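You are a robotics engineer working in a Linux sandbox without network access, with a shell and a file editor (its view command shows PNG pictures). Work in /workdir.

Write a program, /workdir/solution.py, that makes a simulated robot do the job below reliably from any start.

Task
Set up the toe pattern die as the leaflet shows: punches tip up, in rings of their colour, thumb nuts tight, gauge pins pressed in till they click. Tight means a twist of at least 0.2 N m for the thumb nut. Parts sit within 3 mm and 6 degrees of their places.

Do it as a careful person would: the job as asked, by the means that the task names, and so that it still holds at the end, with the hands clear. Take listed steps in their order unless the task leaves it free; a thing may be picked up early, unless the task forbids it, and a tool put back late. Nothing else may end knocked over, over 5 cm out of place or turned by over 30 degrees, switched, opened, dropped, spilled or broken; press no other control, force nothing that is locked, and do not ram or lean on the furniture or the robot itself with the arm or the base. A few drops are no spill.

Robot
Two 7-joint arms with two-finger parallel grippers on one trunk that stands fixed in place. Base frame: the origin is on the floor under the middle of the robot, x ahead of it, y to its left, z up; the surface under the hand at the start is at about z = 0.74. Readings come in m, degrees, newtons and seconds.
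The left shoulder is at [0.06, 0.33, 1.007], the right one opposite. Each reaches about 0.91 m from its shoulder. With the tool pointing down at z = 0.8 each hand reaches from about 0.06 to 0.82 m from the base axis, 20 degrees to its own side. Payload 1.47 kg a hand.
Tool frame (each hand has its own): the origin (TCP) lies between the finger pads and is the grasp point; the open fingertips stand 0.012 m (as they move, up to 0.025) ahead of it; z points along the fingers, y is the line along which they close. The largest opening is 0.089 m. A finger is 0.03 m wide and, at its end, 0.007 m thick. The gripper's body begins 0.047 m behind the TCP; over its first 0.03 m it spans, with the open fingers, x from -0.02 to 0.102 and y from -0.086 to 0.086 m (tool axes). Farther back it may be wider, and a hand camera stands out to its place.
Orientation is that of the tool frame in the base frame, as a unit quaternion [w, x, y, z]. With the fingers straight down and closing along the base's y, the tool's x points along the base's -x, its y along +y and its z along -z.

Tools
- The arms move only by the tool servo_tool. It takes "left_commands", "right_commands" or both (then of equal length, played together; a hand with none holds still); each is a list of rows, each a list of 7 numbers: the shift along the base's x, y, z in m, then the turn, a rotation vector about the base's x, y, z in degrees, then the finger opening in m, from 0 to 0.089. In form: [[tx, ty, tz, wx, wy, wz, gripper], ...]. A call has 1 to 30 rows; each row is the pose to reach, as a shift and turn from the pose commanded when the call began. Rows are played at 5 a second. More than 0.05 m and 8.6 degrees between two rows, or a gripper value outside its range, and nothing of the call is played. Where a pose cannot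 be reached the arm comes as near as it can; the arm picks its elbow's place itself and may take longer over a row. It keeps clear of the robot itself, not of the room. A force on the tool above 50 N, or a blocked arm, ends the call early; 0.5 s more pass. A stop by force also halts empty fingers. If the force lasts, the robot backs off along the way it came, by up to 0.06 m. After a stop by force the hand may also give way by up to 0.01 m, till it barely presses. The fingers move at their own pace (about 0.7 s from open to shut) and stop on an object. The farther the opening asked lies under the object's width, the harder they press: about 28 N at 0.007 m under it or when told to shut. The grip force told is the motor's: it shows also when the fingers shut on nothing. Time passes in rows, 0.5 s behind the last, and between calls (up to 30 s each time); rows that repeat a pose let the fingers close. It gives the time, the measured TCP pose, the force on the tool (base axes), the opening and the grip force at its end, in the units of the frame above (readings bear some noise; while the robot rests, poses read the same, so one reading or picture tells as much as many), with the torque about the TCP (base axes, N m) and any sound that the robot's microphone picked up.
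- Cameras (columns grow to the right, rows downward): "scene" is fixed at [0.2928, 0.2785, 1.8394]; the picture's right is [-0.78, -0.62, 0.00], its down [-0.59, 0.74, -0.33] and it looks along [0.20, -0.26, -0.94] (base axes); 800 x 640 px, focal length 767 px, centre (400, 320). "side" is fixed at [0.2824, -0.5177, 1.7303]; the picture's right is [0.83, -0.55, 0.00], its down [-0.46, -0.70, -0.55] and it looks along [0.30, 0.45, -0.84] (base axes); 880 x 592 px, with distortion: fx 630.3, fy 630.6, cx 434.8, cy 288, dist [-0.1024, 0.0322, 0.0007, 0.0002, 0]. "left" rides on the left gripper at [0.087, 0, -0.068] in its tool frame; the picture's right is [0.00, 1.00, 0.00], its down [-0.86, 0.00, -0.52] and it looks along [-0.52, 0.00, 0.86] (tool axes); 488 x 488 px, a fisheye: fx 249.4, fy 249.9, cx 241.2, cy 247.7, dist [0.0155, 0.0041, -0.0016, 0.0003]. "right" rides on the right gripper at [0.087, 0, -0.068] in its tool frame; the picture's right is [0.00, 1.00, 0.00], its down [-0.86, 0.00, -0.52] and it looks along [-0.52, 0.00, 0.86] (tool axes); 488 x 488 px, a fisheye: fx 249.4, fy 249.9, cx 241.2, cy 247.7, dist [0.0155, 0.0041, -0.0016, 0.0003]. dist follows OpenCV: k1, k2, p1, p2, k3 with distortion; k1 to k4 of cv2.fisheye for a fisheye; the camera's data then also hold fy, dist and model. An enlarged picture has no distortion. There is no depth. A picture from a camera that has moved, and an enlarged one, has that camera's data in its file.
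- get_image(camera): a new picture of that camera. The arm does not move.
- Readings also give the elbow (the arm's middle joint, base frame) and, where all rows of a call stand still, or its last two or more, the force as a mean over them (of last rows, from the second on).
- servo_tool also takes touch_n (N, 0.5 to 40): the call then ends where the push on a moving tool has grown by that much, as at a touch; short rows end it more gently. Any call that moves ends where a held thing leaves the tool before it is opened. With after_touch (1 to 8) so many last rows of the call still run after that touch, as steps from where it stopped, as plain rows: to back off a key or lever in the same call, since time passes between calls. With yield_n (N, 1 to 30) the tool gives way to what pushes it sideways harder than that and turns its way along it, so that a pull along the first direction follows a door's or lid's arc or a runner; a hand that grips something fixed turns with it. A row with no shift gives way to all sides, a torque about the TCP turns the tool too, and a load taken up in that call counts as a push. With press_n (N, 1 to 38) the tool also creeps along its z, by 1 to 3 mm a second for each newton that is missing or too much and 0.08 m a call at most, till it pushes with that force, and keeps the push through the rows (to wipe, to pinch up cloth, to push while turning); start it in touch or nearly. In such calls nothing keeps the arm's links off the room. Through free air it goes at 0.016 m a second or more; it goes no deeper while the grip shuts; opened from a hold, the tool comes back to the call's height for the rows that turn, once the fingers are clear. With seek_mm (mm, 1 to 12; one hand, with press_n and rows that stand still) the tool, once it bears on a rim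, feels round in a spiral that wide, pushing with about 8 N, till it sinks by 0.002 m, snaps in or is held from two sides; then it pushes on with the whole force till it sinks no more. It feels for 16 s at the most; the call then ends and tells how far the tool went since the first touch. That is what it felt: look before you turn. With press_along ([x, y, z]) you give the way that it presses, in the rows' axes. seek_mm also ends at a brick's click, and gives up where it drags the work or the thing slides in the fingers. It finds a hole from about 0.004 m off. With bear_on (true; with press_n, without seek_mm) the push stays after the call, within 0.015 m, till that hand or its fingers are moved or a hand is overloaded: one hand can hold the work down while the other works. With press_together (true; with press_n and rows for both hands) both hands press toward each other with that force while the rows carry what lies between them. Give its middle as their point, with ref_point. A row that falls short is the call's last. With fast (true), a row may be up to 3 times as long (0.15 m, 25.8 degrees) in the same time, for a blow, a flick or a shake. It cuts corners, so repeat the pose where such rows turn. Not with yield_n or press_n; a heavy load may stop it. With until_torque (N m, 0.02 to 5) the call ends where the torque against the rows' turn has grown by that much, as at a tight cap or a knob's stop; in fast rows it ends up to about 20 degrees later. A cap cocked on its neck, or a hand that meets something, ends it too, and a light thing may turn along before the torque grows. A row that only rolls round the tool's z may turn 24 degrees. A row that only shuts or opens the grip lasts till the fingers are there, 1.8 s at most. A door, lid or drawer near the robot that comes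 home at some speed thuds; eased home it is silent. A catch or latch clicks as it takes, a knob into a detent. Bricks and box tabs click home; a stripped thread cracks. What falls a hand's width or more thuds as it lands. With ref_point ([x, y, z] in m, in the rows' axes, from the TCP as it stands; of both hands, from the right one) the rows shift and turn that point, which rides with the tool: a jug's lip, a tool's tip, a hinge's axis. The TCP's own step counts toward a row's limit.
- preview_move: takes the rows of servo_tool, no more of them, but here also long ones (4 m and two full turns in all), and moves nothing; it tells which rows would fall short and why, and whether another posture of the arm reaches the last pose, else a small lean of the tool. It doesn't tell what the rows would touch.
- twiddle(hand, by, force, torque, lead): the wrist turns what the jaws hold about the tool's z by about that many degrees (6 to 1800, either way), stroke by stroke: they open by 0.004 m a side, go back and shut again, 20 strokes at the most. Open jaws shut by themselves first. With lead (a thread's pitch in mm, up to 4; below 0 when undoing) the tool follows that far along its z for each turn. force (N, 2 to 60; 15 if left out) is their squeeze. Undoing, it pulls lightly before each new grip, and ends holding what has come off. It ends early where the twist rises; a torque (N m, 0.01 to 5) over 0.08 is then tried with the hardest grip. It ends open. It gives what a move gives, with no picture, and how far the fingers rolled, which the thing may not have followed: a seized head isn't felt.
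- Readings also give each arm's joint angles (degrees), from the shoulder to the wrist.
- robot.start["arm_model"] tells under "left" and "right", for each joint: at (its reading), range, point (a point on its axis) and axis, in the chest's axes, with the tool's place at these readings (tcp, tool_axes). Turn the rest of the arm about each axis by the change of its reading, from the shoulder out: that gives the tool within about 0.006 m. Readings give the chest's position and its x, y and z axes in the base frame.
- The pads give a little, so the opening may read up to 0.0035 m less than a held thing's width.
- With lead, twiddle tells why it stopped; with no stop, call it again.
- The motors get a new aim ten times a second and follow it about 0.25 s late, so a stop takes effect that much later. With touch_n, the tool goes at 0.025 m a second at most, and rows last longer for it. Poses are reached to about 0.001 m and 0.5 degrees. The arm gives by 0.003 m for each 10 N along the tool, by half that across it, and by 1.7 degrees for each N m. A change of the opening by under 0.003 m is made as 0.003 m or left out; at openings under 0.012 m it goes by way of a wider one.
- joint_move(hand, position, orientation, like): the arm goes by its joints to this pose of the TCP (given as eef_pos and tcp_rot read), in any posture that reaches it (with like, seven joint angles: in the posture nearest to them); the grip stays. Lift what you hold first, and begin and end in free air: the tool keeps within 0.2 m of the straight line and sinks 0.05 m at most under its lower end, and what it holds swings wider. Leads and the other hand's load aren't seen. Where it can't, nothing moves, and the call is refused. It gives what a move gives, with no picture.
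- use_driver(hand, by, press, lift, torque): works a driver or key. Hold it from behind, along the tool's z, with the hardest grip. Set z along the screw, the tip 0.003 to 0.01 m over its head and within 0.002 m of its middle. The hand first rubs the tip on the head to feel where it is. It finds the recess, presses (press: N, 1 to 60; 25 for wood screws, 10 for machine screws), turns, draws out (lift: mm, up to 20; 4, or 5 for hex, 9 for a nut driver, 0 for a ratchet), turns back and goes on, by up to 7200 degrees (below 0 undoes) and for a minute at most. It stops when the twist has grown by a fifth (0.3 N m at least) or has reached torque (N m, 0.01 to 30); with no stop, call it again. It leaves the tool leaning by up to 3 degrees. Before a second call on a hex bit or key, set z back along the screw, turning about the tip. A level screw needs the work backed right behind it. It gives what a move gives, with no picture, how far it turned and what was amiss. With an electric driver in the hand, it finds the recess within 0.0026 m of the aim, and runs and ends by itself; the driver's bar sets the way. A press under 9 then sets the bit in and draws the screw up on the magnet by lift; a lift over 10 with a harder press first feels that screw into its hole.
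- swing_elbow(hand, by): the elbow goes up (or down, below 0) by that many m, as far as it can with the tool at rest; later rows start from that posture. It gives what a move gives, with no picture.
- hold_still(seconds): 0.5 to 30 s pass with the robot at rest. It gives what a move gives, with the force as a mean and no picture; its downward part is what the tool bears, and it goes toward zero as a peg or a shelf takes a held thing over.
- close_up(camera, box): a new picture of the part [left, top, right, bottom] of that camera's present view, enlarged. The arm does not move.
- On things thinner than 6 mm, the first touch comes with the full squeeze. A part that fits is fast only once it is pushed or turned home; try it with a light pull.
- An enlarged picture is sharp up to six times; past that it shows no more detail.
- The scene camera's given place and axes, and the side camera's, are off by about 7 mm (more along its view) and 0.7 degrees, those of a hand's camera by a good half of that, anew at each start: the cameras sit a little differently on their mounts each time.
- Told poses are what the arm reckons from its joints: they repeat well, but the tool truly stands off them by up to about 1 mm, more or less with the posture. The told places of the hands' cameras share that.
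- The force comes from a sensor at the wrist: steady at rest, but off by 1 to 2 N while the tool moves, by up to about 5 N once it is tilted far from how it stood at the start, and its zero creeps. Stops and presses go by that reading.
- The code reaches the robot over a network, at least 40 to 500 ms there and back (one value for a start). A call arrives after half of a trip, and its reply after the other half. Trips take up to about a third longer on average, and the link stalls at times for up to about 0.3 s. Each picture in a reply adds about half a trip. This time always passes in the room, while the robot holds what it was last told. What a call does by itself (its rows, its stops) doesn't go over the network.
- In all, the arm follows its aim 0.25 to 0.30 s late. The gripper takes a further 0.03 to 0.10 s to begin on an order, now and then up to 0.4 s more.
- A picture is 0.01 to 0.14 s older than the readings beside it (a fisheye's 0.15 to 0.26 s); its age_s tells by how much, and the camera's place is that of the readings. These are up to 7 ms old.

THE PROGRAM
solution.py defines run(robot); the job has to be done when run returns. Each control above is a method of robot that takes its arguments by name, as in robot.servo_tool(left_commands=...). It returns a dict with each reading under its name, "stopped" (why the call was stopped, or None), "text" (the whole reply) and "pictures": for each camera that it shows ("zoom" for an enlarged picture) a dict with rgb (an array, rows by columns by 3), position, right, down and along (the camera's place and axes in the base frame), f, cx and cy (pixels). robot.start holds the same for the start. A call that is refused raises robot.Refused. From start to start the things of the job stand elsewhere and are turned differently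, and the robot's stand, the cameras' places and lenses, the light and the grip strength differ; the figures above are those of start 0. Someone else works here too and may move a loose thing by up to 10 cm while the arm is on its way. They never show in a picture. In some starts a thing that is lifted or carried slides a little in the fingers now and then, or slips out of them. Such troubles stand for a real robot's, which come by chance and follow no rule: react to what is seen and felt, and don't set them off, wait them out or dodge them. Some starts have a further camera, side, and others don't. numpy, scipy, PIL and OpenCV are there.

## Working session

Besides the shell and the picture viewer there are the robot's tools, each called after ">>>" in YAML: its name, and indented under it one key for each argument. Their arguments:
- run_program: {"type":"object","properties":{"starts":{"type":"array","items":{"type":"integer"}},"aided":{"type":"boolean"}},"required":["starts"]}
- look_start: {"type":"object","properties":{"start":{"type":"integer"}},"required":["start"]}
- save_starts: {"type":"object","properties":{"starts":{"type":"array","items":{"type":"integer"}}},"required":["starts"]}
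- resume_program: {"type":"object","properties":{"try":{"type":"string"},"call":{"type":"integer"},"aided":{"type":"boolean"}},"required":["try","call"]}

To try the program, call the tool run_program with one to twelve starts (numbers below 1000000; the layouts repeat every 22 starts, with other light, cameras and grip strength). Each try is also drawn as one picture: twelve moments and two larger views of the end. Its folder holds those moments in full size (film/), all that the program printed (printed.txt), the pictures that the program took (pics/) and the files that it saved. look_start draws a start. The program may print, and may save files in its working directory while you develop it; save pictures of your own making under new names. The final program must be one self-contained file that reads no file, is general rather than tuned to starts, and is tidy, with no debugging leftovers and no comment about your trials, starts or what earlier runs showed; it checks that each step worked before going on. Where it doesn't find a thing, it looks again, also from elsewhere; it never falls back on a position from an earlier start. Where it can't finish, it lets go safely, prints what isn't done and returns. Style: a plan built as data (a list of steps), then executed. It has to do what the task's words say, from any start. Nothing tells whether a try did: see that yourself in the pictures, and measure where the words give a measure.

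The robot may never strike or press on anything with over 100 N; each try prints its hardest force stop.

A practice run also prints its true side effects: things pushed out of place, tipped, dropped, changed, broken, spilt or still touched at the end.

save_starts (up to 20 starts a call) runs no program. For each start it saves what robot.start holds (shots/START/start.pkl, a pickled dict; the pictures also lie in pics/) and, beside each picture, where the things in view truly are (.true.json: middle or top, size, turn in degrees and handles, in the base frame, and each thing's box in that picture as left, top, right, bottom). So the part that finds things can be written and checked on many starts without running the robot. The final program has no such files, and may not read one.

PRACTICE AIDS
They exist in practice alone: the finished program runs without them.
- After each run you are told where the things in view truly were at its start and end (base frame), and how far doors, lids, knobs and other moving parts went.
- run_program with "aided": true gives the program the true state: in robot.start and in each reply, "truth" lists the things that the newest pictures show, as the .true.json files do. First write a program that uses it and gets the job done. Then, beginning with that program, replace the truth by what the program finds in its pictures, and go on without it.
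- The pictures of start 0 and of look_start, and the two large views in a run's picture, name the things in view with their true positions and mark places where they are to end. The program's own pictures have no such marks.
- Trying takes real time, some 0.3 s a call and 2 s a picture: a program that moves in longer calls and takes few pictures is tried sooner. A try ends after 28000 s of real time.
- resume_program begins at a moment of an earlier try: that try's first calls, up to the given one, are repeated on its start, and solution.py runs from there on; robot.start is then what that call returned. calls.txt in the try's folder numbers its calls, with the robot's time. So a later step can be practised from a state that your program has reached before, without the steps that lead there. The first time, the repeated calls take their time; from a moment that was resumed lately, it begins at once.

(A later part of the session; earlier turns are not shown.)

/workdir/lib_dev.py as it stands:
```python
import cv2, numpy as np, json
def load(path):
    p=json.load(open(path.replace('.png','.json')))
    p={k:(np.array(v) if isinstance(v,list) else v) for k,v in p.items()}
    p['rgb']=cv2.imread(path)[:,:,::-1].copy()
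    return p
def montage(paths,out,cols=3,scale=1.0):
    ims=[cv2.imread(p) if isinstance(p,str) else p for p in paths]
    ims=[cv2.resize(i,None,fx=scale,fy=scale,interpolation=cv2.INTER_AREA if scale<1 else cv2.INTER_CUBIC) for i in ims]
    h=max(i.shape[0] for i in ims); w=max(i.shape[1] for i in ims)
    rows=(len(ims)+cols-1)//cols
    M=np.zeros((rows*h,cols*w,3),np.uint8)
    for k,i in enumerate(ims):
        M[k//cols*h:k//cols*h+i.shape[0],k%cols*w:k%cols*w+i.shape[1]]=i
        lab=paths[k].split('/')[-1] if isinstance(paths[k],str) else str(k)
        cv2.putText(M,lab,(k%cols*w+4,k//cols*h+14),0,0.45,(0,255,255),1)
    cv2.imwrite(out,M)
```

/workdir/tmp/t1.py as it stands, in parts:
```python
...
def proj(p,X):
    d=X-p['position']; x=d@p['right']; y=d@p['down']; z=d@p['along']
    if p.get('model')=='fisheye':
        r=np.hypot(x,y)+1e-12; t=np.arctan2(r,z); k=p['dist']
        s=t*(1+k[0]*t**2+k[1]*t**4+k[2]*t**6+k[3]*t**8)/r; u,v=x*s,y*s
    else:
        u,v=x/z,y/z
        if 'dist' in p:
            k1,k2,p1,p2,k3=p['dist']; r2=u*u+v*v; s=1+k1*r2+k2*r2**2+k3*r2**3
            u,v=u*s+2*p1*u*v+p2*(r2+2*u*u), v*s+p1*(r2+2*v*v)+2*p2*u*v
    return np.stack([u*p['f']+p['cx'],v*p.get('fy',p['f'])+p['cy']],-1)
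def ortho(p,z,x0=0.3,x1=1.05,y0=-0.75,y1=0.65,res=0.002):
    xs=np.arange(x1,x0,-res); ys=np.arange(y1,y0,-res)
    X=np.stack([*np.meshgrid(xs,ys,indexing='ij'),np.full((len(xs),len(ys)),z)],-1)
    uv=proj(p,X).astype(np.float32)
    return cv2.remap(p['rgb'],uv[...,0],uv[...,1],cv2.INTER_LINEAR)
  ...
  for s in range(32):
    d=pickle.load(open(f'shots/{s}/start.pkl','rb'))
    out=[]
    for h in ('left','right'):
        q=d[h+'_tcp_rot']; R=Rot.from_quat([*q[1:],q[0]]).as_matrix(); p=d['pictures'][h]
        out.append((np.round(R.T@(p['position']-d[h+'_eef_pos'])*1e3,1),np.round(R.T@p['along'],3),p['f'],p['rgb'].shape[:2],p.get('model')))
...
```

View /workdir/tmp/a.png

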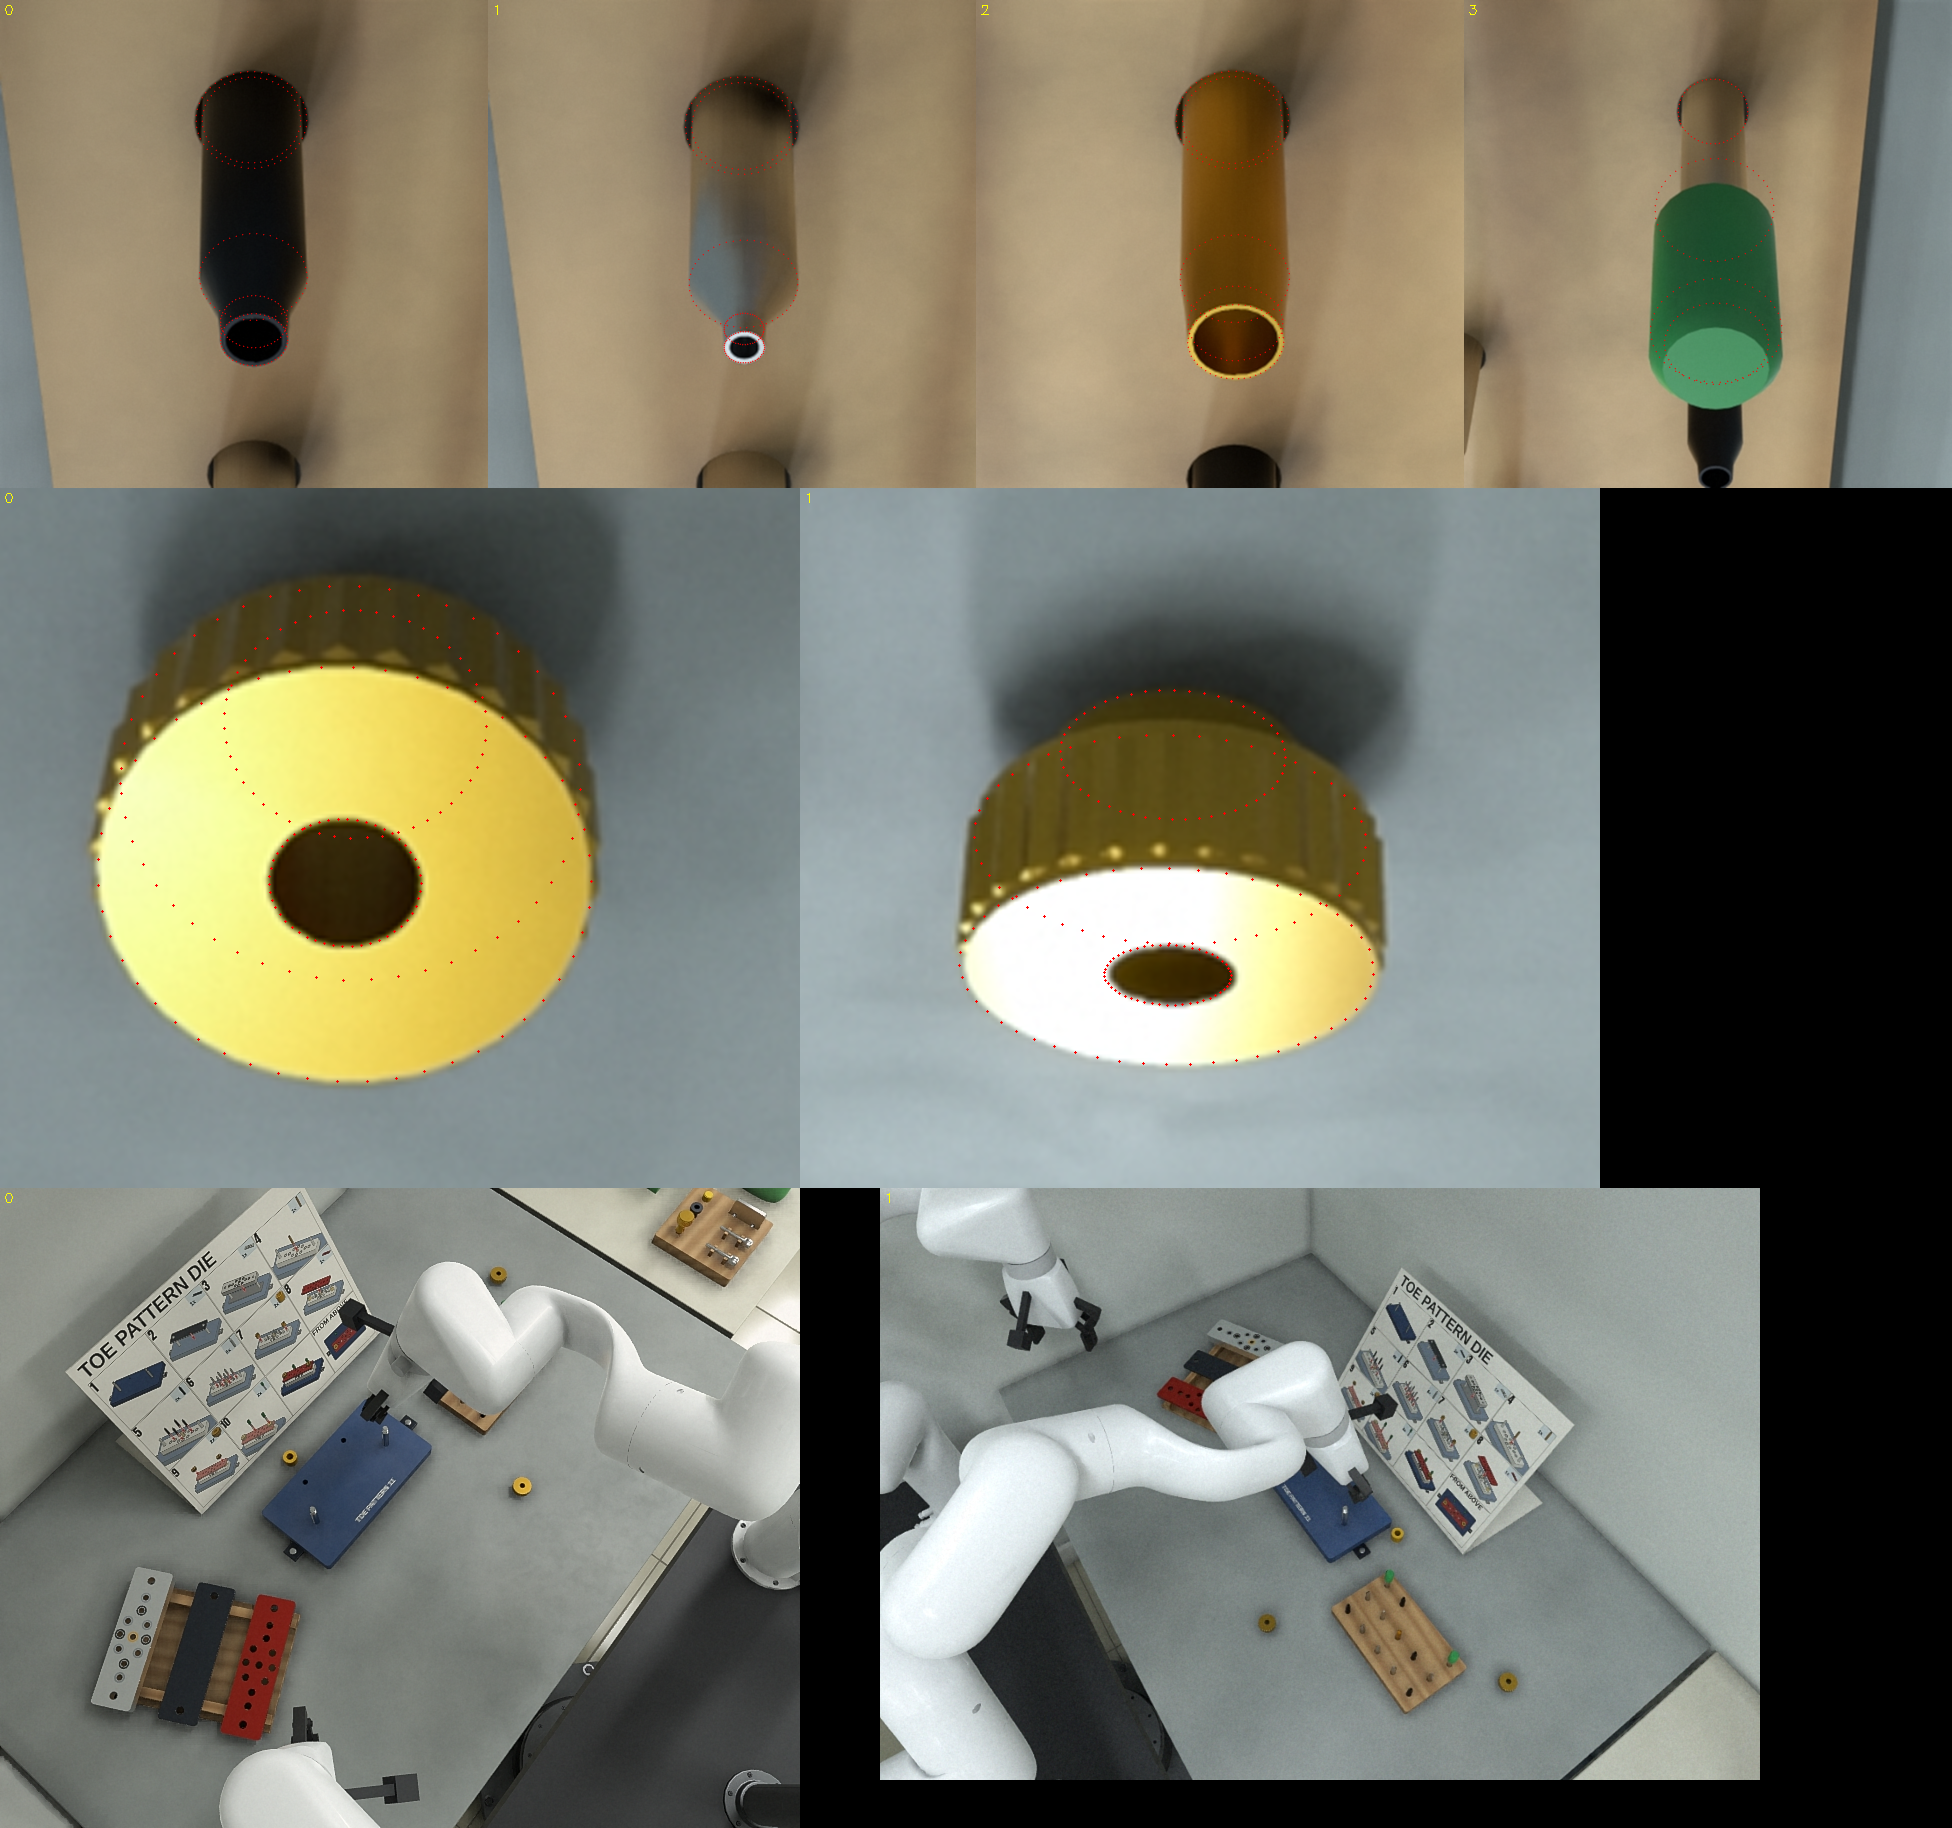

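```bash
cd /workdir; cat > tmp/t6.py <<'EOF'
import sys; sys.path.insert(0,'tmp')
from t1 import *
d=pickle.load(open('shots/0/start.pkl','rb'))
def ray(p,u,v):
    x=np.array([(u-p['cx'])/p['f'],(v-p['cy'])/p['f']])
    if 'dist' in p:
        x=cv2.undistortPoints(np.array([[[u,v]]],float),np.array([[p['f'],0,p['cx']],[0,p['fy'],p['cy']],[0,0,1]]),p['dist'])[0,0]
    r=x[0]*p['right']+x[1]*p['down']+p['along']; return p['position'],r/np.linalg.norm(r)
def tri(a,b):
    A=sum(np.eye(3)-np.outer(r,r) for _,r in(a,b)); B=sum((np.eye(3)-np.outer(r,r))@o for o,r in(a,b)); return np.linalg.solve(A,B)
sc,si=d['pictures']['scene'],d['pictures']['side']
print('TL',tri(ray(sc,66,184),ray(si,521,80)),'BL',tri(ray(sc,202,325),ray(si,450,208)),'TR',tri(ray(sc,303,-3),ray(si,694,237)),'BR',tri(ray(sc,380,145),ray(si,583,366)))
ims=[]
for s in (4,6,7,12,16,19,13,3,11):
    d=pickle.load(open(f'shots/{s}/start.pkl','rb'))
    o=ortho(d['pictures']['side' if s in(12,19) else 'left'],0.74,0.1,1.15,-0.3,0.9,0.002)[...,::-1].copy()
    for y in np.arange(0.3,0.9,0.1): 
        u=int((0.9-y)/0.002); cv2.line(o,(u,0),(u,30),(0,0,255)); cv2.putText(o,'%.1f'%y,(u-10,45),0,0.45,(0,0,255))
    cv2.putText(o,f"{s} elbow {d['left_elbow']}",(10,510),0,0.6,(0,255,255))
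    ims.append(o)
montage(ims,'tmp/a.png',3)
EOF
python3 tmp/t6.py
```

```text
TL [0.91980959 0.16606872 0.99411024] BL [0.7723944  0.17045673 0.7304006 ] TR [ 0.90675292 -0.25448782  0.98024761] BR [ 0.76739693 -0.25314438  0.71614433]
```

View /workdir/tmp/a.png

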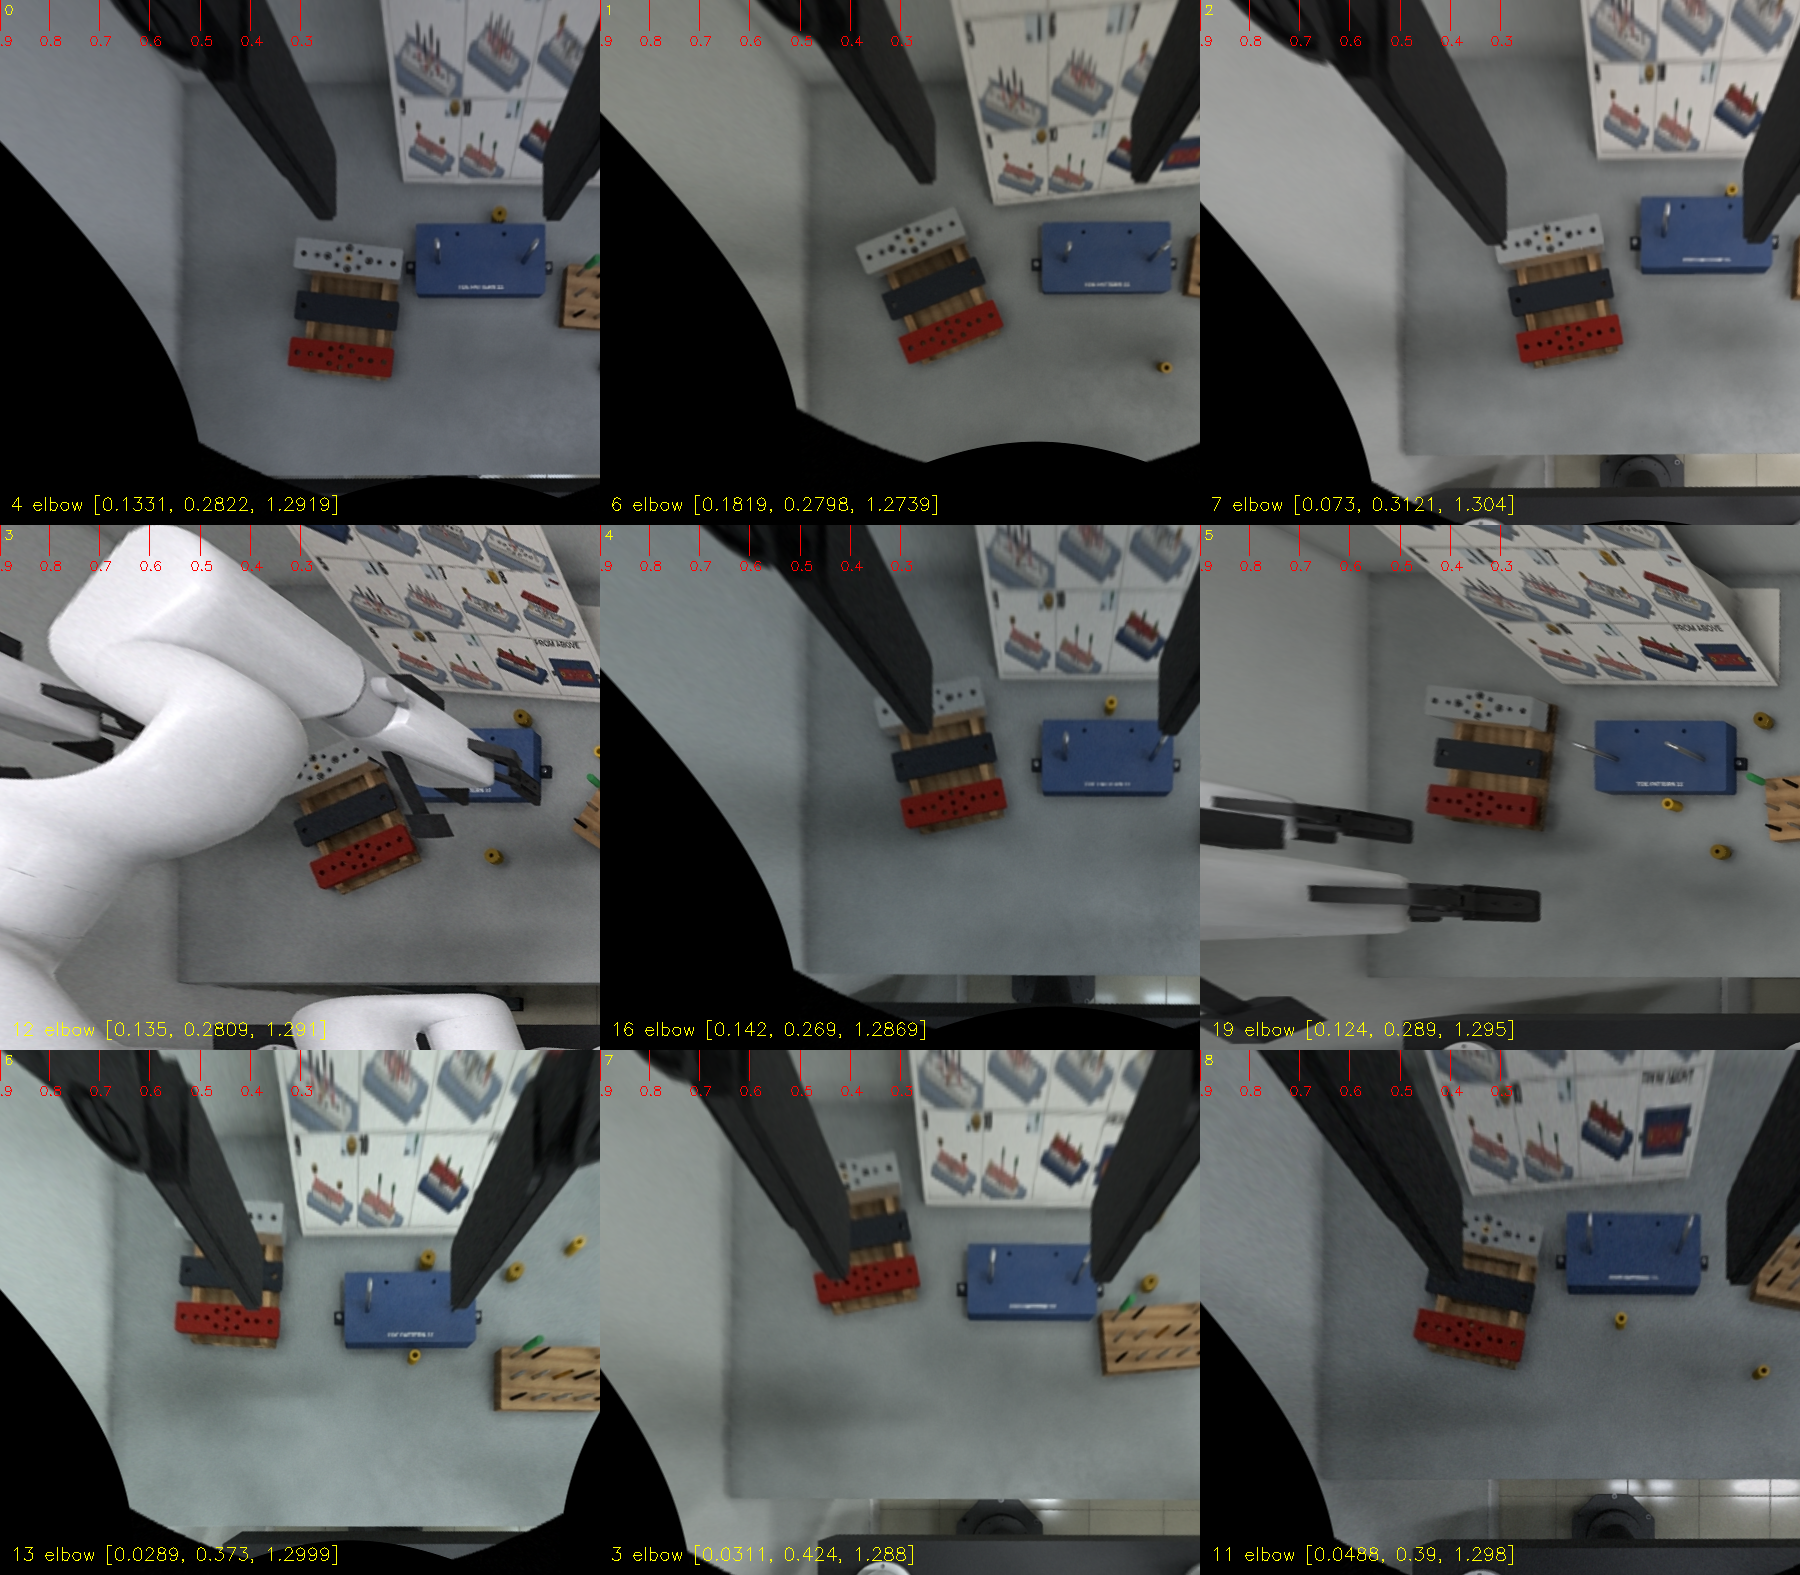

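```bash
cd /workdir; ls; ls runs tmp src shots/0 shots/0/pics; cat src/base0.py; cat lib_dev.py
```

```text
lib_dev.py
pics
runs
shots
solution.py
src
start0
tmp
runs:
003_start0
004_start0
005_start0
006_start0
007_start0

shots/0:
pics
start.pkl

shots/0/pics:
000_left.json
000_left.png
000_left.true.json
000_right.json
000_right.png
000_right.true.json
000_scene.json
000_scene.png
000_scene.true.json
000_side.json
000_side.png
000_side.true.json

src:
base0.py

tmp:
a.png
b.png
c.png
cal0.npy
m0.png
m1.png
m2.png
m3.png
t1.py
t2.py
t3.py
t4.py
t5.py
t6.py
import numpy as np, time, pickle, cv2
from scipy.spatial.transform import Rotation as Rot
def mat(q): return Rot.from_quat([q[1],q[2],q[3],q[0]]).as_matrix()
def Rz(a): return Rot.from_euler('z',a,degrees=True).as_matrix()
def Ry(a): return Rot.from_euler('y',a,degrees=True).as_matrix()
def Rx(a): return Rot.from_euler('x',a,degrees=True).as_matrix()
D=np.diag([-1.,1,-1])
def ori(yaw,tilt=0): return Rz(yaw)@Ry(tilt)@D
def proj(p,X):
    d=np.asarray(X)-p['position']; x=d@p['right']; y=d@p['down']; z=d@p['along']
    if p.get('model')=='fisheye':
        r=np.hypot(x,y)+1e-12; t=np.arctan2(r,z); k=p['dist']
        s=t*(1+k[0]*t**2+k[1]*t**4+k[2]*t**6+k[3]*t**8)/r; u,v=x*s,y*s
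    else:
        u,v=x/z,y/z
        if 'dist' in p:
            k1,k2,p1,p2,k3=p['dist']; r2=u*u+v*v; s=1+k1*r2+k2*r2**2+k3*r2**3
            u,v=u*s+2*p1*u*v+p2*(r2+2*u*u), v*s+p1*(r2+2*v*v)+2*p2*u*v
    return np.stack([u*p['f']+p['cx'],v*p.get('fy',p['f'])+p['cy']],-1)
class Bot:
    def __init__(s,robot):
        s.r=robot; s.S=dict(robot.start); s.log=[]
        s.p={h:np.array(s.S[h+'_eef_pos']) for h in('left','right')}
        s.R={h:mat(s.S[h+'_tcp_rot']) for h in('left','right')}
        s.g={h:0.089 for h in s.p}
        s.cam={c:dict(p) for c,p in robot.start['pictures'].items()}
        s.mount={}
        for h in s.p:
            c=s.cam[h]; s.mount[h]=(s.R[h].T@(c['position']-s.p[h]), s.R[h].T@np.array([c['right'],c['down'],c['along']]).T)
    def go(s,h,p=None,R=None,g=None,hold=2,step=0.04,**kw):
        p=s.p[h] if p is None else np.array(p,float); R=s.R[h] if R is None else R
        if g is not None: s.g[h]=g
        d=p-s.p[h]; w=np.degrees(Rot.from_matrix(R@s.R[h].T).as_rotvec())
        n=int(max(1,np.ceil(np.linalg.norm(d)/step),np.ceil(np.linalg.norm(w)/8)))
        rows=[[float(v) for v in (*(d*(k+1)/n),*(w*(k+1)/n),s.g[h])] for k in range(n)]; rows+=[rows[-1]]*hold
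        r=s.r.servo_tool(**{h+'_commands':rows},**kw); s.S.update(r)
        m=np.array(r[h+'_eef_pos'])
        if r['stopped']:
            p=s.p[h]+d*((m-s.p[h])@d)/(d@d+1e-12)
        s.p[h],s.R[h]=p,R
        print('go',h,np.round(p,4),'err',np.round((m-p)*1e3,1),np.round(np.degrees(Rot.from_matrix(mat(r[h+'_tcp_rot'])@R.T).as_rotvec()),1),r[h+'_finger_gap'],r[h+'_wrist_force'],r[h+'_joint angles'],[l for l in r['text'].split('\n') if not l.startswith(('left_','right_','chest','time','left joints','right joints'))])
        return r
    def view(s,c):
        v=dict(s.cam[c])
        if c in s.p:
            R=mat(s.S[c+'_tcp_rot']); v['position']=np.array(s.S[c+'_eef_pos'])+R@s.mount[c][0]; v['right'],v['down'],v['along']=(R@s.mount[c][1]).T
        return v
    def zoom(s,c,pts,pad=10,tag=''):
        v=s.view(c); uv=proj(v,np.array(pts,float)); H,W=v['rgb'].shape[:2]
        lo=np.clip(uv.min(0)-pad,0,[W-8,H-8]); hi=np.clip(uv.max(0)+pad,8,[W,H])
        p=s.r.close_up(camera=c,box=[int(lo[0]),int(lo[1]),int(hi[0]),int(hi[1])])['pictures']['zoom']
        s.log.append(dict(tag=tag,cam=c,pic=p,S={k:v for k,v in s.S.items() if k not in('pictures','arm_model')})); return p
    def full(s,c,tag=''):
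        p=s.r.get_image(camera=c)['pictures'][c]
        s.log.append(dict(tag=tag,cam=c,pic=p,S={k:v for k,v in s.S.items() if k not in('pictures','arm_model')})); return p
    def save(s): pickle.dump(s.log,open('log.pkl','wb'))
def boxpts(c,h): return np.array(c)+np.array([[a,b,d] for a in(-1,1) for b in(-1,1) for d in(-1,1)])*np.array(h)
import cv2, numpy as np, json
def load(path):
    p=json.load(open(path.replace('.png','.json')))
    p={k:(np.array(v) if isinstance(v,list) else v) for k,v in p.items()}
    p['rgb']=cv2.imread(path)[:,:,::-1].copy()
    return p
def montage(paths,out,cols=3,scale=1.0):
    ims=[cv2.imread(p) if isinstance(p,str) else p for p in paths]
    ims=[cv2.resize(i,None,fx=scale,fy=scale,interpolation=cv2.INTER_AREA if scale<1 else cv2.INTER_CUBIC) for i in ims]
    h=max(i.shape[0] for i in ims); w=max(i.shape[1] for i in ims)
    rows=(len(ims)+cols-1)//cols
    M=np.zeros((rows*h,cols*w,3),np.uint8)
    for k,i in enumerate(ims):
        M[k//cols*h:k//cols*h+i.shape[0],k%cols*w:k%cols*w+i.shape[1]]=i
        lab=paths[k].split('/')[-1] if isinstance(paths[k],str) else str(k)
        cv2.putText(M,lab,(k%cols*w+4,k//cols*h+14),0,0.45,(0,255,255),1)
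    cv2.imwrite(out,M)
```

```bash
cd /workdir; cat tmp/t1.py; echo ------; cat tmp/t2.py; cat shots/0/pics/000_scene.true.json | head -c 2500
```

```text
import pickle, numpy as np, cv2, sys
sys.path.insert(0,'.')
from lib_dev import *
from scipy.spatial.transform import Rotation as Rot
def proj(p,X):
    d=X-p['position']; x=d@p['right']; y=d@p['down']; z=d@p['along']
    if p.get('model')=='fisheye':
        r=np.hypot(x,y)+1e-12; t=np.arctan2(r,z); k=p['dist']
        s=t*(1+k[0]*t**2+k[1]*t**4+k[2]*t**6+k[3]*t**8)/r; u,v=x*s,y*s
    else:
        u,v=x/z,y/z
        if 'dist' in p:
            k1,k2,p1,p2,k3=p['dist']; r2=u*u+v*v; s=1+k1*r2+k2*r2**2+k3*r2**3
            u,v=u*s+2*p1*u*v+p2*(r2+2*u*u), v*s+p1*(r2+2*v*v)+2*p2*u*v
    return np.stack([u*p['f']+p['cx'],v*p.get('fy',p['f'])+p['cy']],-1)
def ortho(p,z,x0=0.3,x1=1.05,y0=-0.75,y1=0.65,res=0.002):
    xs=np.arange(x1,x0,-res); ys=np.arange(y1,y0,-res)
    X=np.stack([*np.meshgrid(xs,ys,indexing='ij'),np.full((len(xs),len(ys)),z)],-1)
    uv=proj(p,X).astype(np.float32)
    return cv2.remap(p['rgb'],uv[...,0],uv[...,1],cv2.INTER_LINEAR)
if __name__=='__main__':
  ims=[]
  for s in range(32):
    d=pickle.load(open(f'shots/{s}/start.pkl','rb'))
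    out=[]
    for h in ('left','right'):
        q=d[h+'_tcp_rot']; R=Rot.from_quat([*q[1:],q[0]]).as_matrix(); p=d['pictures'][h]
        out.append((np.round(R.T@(p['position']-d[h+'_eef_pos'])*1e3,1),np.round(R.T@p['along'],3),p['f'],p['rgb'].shape[:2],p.get('model')))
    best=[]
    for c in ('scene','side'):
        o=ortho(d['pictures'][c],0.758); hsv=cv2.cvtColor(o,cv2.COLOR_RGB2HSV)
        m=((hsv[...,0]>100)&(hsv[...,0]<120)&(hsv[...,1]>100)).astype(np.uint8)
        cs=cv2.findContours(m,0,1)[0]; c_=max(cs,key=cv2.contourArea); (u,v),(w,hh),a=cv2.minAreaRect(c_)
        best.append((cv2.contourArea(c_),1.05-v*0.002,0.65-u*0.002,w*2,hh*2,a))
    b=max(best)
    print(s,np.round(b,3).tolist(),'reach L %.3f R %.3f'%(np.hypot(b[1]-.06,b[2]-.33),np.hypot(b[1]-.06,b[2]+.33)))
    if s<8: print('     ',out)
    if s<6: ims+= [ortho(d['pictures'][c],0.75)[...,::-1] for c in ('scene','left','right')]
  montage(ims[:12],'tmp/a.png',3,0.9)
------
import sys; sys.path.insert(0,'.'); sys.path.insert(0,'src')
from base0 import *
from lib_dev import *
from scipy.optimize import least_squares
from scipy.ndimage import map_coordinates, gaussian_filter1d
def edges(p,X,T,reach):
    uv=proj(p,X); t=proj(p,X+T*1e-4)-uv; t/=np.linalg.norm(t,axis=1)[:,None]; n=np.c_[-t[:,1],t[:,0]]
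    s=np.arange(-reach-2,reach+2.01,0.5)
    G=uv[:,None,None]+s[None,:,None,None]*n[:,None,None]+np.array([-1,0,1])[None,None,:,None]*t[:,None,None]
    im=p['rgb'].astype(np.float32)
    prof=np.stack([map_coordinates(im[...,c],[G[...,1]+OFF,G[...,0]+OFF],order=1,mode='nearest') for c in range(3)],-1).mean(2)
    g=np.linalg.norm(gaussian_filter1d(prof,1.5,axis=1,order=1),axis=-1)
    k=np.argmax(g[:,4:-4],1)+4; i=np.arange(len(k)); a,b,c=g[i,k-1],g[i,k],g[i,k+1]
    ok=(b>=a)&(b>=c)&(b>1.5)&(uv>4).all(1)&(uv<np.array(im.shape[1::-1])-4).all(1)
    d=s[k]+0.25*(a-c)/np.minimum(a-2*b+c,-1e-9)
    return uv+d[:,None]*n,n,ok
OFF=-0.5
def circ(c,r,n=24):
    a=np.arange(n)*2*np.pi/n; u=np.c_[np.cos(a),np.sin(a),0*a]
    return np.array(c)+r*u,np.c_[-u[:,1],u[:,0],0*a]
def rect(L,W,top,bot,cam,n=30,m=0.008):
    X=[];T=[]
    for ax,(h,o) in enumerate(((L/2,W/2),(W/2,L/2))):
        for sg in(-1,1):
            P=np.zeros((n,3)); P[:,ax]=np.linspace(-h+m,h-m,n); P[:,1-ax]=sg*o
            P[:,2]=bot if cam[1-ax]*sg>o else top
            t=np.zeros((n,3)); t[:,ax]=1; X.append(P);T.append(t)
    return np.vstack(X),np.vstack(T)
def cat(l): return np.vstack([a for a,b in l]),np.vstack([b for a,b in l])
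def fit(x,f,reaches,draw=None):
    for reach in reaches:
        M=[edges(p,X,T,reach) for p,X,T in f(x)]
        def res(x): return np.concatenate([((proj(p,X)-m[0])*m[1]).sum(1)[m[2]] for (p,X,T),m in zip(f(x),M)])
        o=least_squares(res,x,loss='cauchy',f_scale=max(0.2,reach/8),x_scale='jac'); x=o.x
    print('med',np.median(abs(o.fun)),len(o.fun))
    if draw:
        ims=[]
        for p,X,T in f(x):
            im=cv2.resize(p['rgb'][...,::-1],None,fx=2,fy=2,interpolation=cv2.INTER_CUBIC)
            for u in proj(p,X): cv2.circle(im,tuple(int(v) for v in (u+OFF+0.5)*2),1,(0,0,255),-1)
            ims.append(im)
        montage(ims,draw,2 if len(ims)<5 else 3,1 if len(ims)<5 else 0.66)
    return x
def moved(p,d,w):
    q=dict(p); R=np.array([p['right'],p['down'],p['along']]).T
    U,_,V=np.linalg.svd(R); R=U@V
    q['position']=p['position']+R@d; q['right'],q['down'],q['along']=(R@Rot.from_rotvec(w).as_matrix()).T
    return q
L=pickle.load(open('runs/006_start0/log.pkl','rb'))
if __name__=='__main__':
  for OFF in(0,-0.5):
    V=[l['pic'] for l in L if l['tag']=='die' and l['cam']=='right' and 'model' not in l['pic']]
    def f(x):
        out=[]
        for p in V:
            q=moved(p,x[:3],x[3:6]); c=x[6:9]; R=Rz(x[9])
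            cam=R.T@(q['position']-c)
            X,T=cat([rect(x[10],x[11],0,0.74-c[2],cam),circ([x[12],x[13],0],x[14]),circ([x[12],-x[13],0],x[14])])
            out.append((q,X@R.T+c,T@R.T))
        return out
    x=np.array([0,0,0,0,0,0,0.622,-0.022,0.756,0,0.13,0.24,0.05,0.04,0.004])
    x=fit(x,f,[16,12,8,5,3,2,2],'tmp/a.png'); print(OFF,np.round(x*1e3,2))
    P=[l['pic'] for l in L if l['tag']=='plate']
    def hf(x):
        out=[]
        for p in P[:2]:
            c=x[:3]; R=Rz(-63)@Rot.from_rotvec(x[3:6]).as_matrix(); cam=R.T@(p['position']-c)
            m=[rect(.196,.056,0,-.018,cam),circ([x[6],0,0],x[7]),circ([-x[6],0,0],x[7])]
            H=[(0,0),(0,x[8]),(0,-x[8]),(x[9],0),(-x[9],0),(x[10],0),(-x[10],0)]+[(a*x[11],b*x[12]) for a in(1,-1) for b in(1,-1)]
            for h in H: m+=[circ([*h,0],x[13]),circ([*h,0],x[14])]
            X,T=cat(m); out.append((p,X@R.T+c,T@R.T))
        return out
    x=np.array([0.699,0.365,0.778,0,0,0,0.08,0.0055,0.018,0.037,0.055,0.019,0.0135,0.0043,0.0072])
    x0=x.copy()
    def of(y):
        return [(p,X[:120],T[:120]) for p,X,T in hf(np.r_[y,x0[6:]])][:1]
    x[:6]=fit(x[:6],of,[25,12,6,3,2]); print(x[:6])
    x=fit(x,hf,[3,3,2,2,1.5],'tmp/b.png'); print(np.round(x*1e3,2))
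{"time_s": 0.0, "things": [{"name": "backing plate", "centre": [0.619, 0.324, 0.762], "size": [0.196, 0.056, 0.004], "yaw": -63.0, "tilt": 0, "foot_top_z": [0.76, 0.764], "box": [158, 394, 236, 538]}, {"name": "punch holder", "centre": [0.699, 0.365, 0.769], "size": [0.196, 0.056, 0.018], "yaw": -63.0, "tilt": 0, "foot_top_z": [0.76, 0.778], "box": [91, 379, 176, 524]}, {"name": "stripper plate", "centre": [0.539, 0.283, 0.763], "size": [0.196, 0.056, 0.006], "yaw": -63.0, "tilt": 0, "foot_top_z": [0.76, 0.766], "box": [221, 406, 296, 553]}, {"name": "large punch", "centre": [0.57, -0.307, 0.765], "size": [0.008, 0.008, 0.04], "yaw": -90.0, "tilt": 0, "foot_top_z": [0.745, 0.785], "box": [490, 168, 497, 181]}, {"name": "medium punch", "centre": [0.53, -0.227, 0.765], "size": [0.008, 0.008, 0.04], "yaw": -90.0, "tilt": 0, "foot_top_z": [0.745, 0.785], "box": [480, 218, 487, 230]}, {"name": "medium punch", "centre": [0.57, -0.347, 0.765], "size": [0.008, 0.008, 0.04], "yaw": -90.0, "tilt": 0, "foot_top_z": [0.745, 0.785], "box": [504, 152, 511, 164]}, {"name": "medium punch", "centre": [0.61, -0.267, 0.765], "size": [0.008, 0.008, 0.04], "yaw": -90.0, "tilt": 0, "foot_top_z": [0.745, 0.785], "box": [455, 172, 461, 185]}, {"name": "medium punch", "centre": [0.53, -0.387, 0.765], "size": [0.008, 0.008, 0.04], "yaw": -90.0, "tilt": 0, "foot_top_z": [0.745, 0.785], "box": [539, 148, 546, 161]}, {"name": "small punch", "centre": [0.53, -0.267, 0.765], "size": [0.008, 0.008, 0.04], "yaw": -90.0, "tilt": 0, "foot_top_z": [0.745, 0.785], "box": [495, 201, 502, 212]}, {"name": "small punch", "centre": [0.53, -0.307, 0.765], "size": [0.008, 0.008, 0.04], "yaw": -90.0, "tilt": 0, "foot_top_z": [0.745, 0.785], "box": [510, 183, 517, 195]}, {"name": "small punch", "centre": [0.53, -0.347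, 0.765], "size": [0.008, 0.008, 0.04], "yaw": -90.0, "tilt": 0, "foot_top_z": [0.745, 0.785], "box": [524, 166, 531, 178]}, {"name": "small punch", "centre": [0.57, -0.227, 0.765], "size": [0.008, 0.008, 0.04], "yaw": -90.0, "tilt": 0, "foot_top_z": [0.745, 0.785], "box": [460, 204, 466, 216]}, {"name": "small punch", "centre": [0.57, -0.267, 0.765], "size": [0.008, 0.008, 0.04], "yaw": -90.0, "tilt": 0, "foot_top_z": [0.745, 0.785], "box": [475, 187, 481, 198]}, {"name": "small punch", "centre": [0.57, -0.387, 0.765], "size": [0.008, 0.008, 0.04], "yaw": -90.0, "tilt": 0, "foot_top_z": [0.745, 0.785], "box": [519, 135, 526, 148]}, {"name": "urethane spring", "centre": [0.72, 0.017, 0.74
```

View /workdir/start0/pics/000_scene.png

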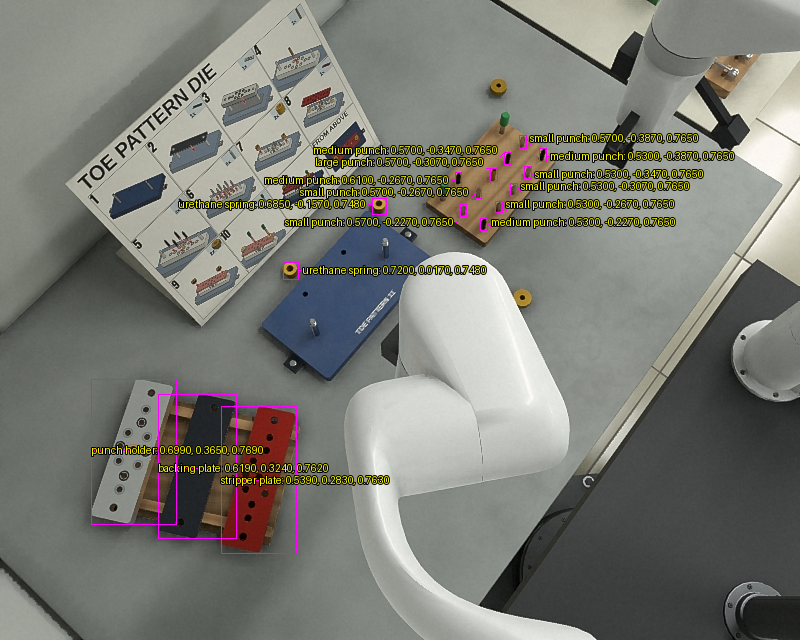

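```bash
cd /workdir; cat > tmp/v1.py <<'E'
import sys; sys.path.insert(0,'.'); sys.path.insert(0,'tmp')
from t1 import *
ims=[]
for s in range(22):
    d=pickle.load(open(f'shots/{s}/start.pkl','rb'))
    ims.append(ortho(d['pictures']['scene'],0.75,0.25,1.1,-0.75,0.72,0.003)[...,::-1].copy())
montage(ims[:12],'tmp/a.png',3,1)
montage(ims[12:],'tmp/b.png',3,1)
for r in ('006','007'):
    L=pickle.load(open(f'runs/{r}_start0/log.pkl','rb'))
    print([(i,l['tag'],l['cam'],'model' in l['pic']) for i,l in enumerate(L)])
E
python3 tmp/v1.py
```

```text
[(0, 'die', 'scene', False), (1, 'die', 'side', False), (2, 'die', 'right', False), (3, 'die', 'right', False), (4, 'die', 'right', False), (5, 'die', 'right', False), (6, 'die', 'right', False), (7, 'die', 'right', False), (8, 'die', 'right', True), (9, 'die', 'right', False), (10, 'stud', 'right', False), (11, 'stud', 'right', False), (12, 'stud', 'right', False), (13, 'block', 'right', False), (14, 'block', 'right', False), (15, 'block', 'right', False), (16, 'grip', 'scene', False), (17, 'grip', 'scene', False), (18, 'grip', 'scene', False), (19, 'grip', 'scene', False), (20, 'grip', 'scene', False), (21, 'plate', 'left', False), (22, 'plate', 'left', False), (23, 'plate', 'left', False), (24, 'plate', 'left', False), (25, 'plate', 'left', False), (26, 'plate', 'left', False)]
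[(0, 'medium', 'right', False), (1, 'small', 'right', False), (2, 'large', 'right', False), (3, 'pin', 'right', False), (4, 's', 'scene', False), (5, 'nut', 'right', False), (6, 'nut', 'right', False), (7, 'spring', 'right', False), (8, 'spring', 'right', False), (9, 'leaf', 'right', True), (10, 'leaf', 'scene', False), (11, 'leaf', 'side', True)]
```

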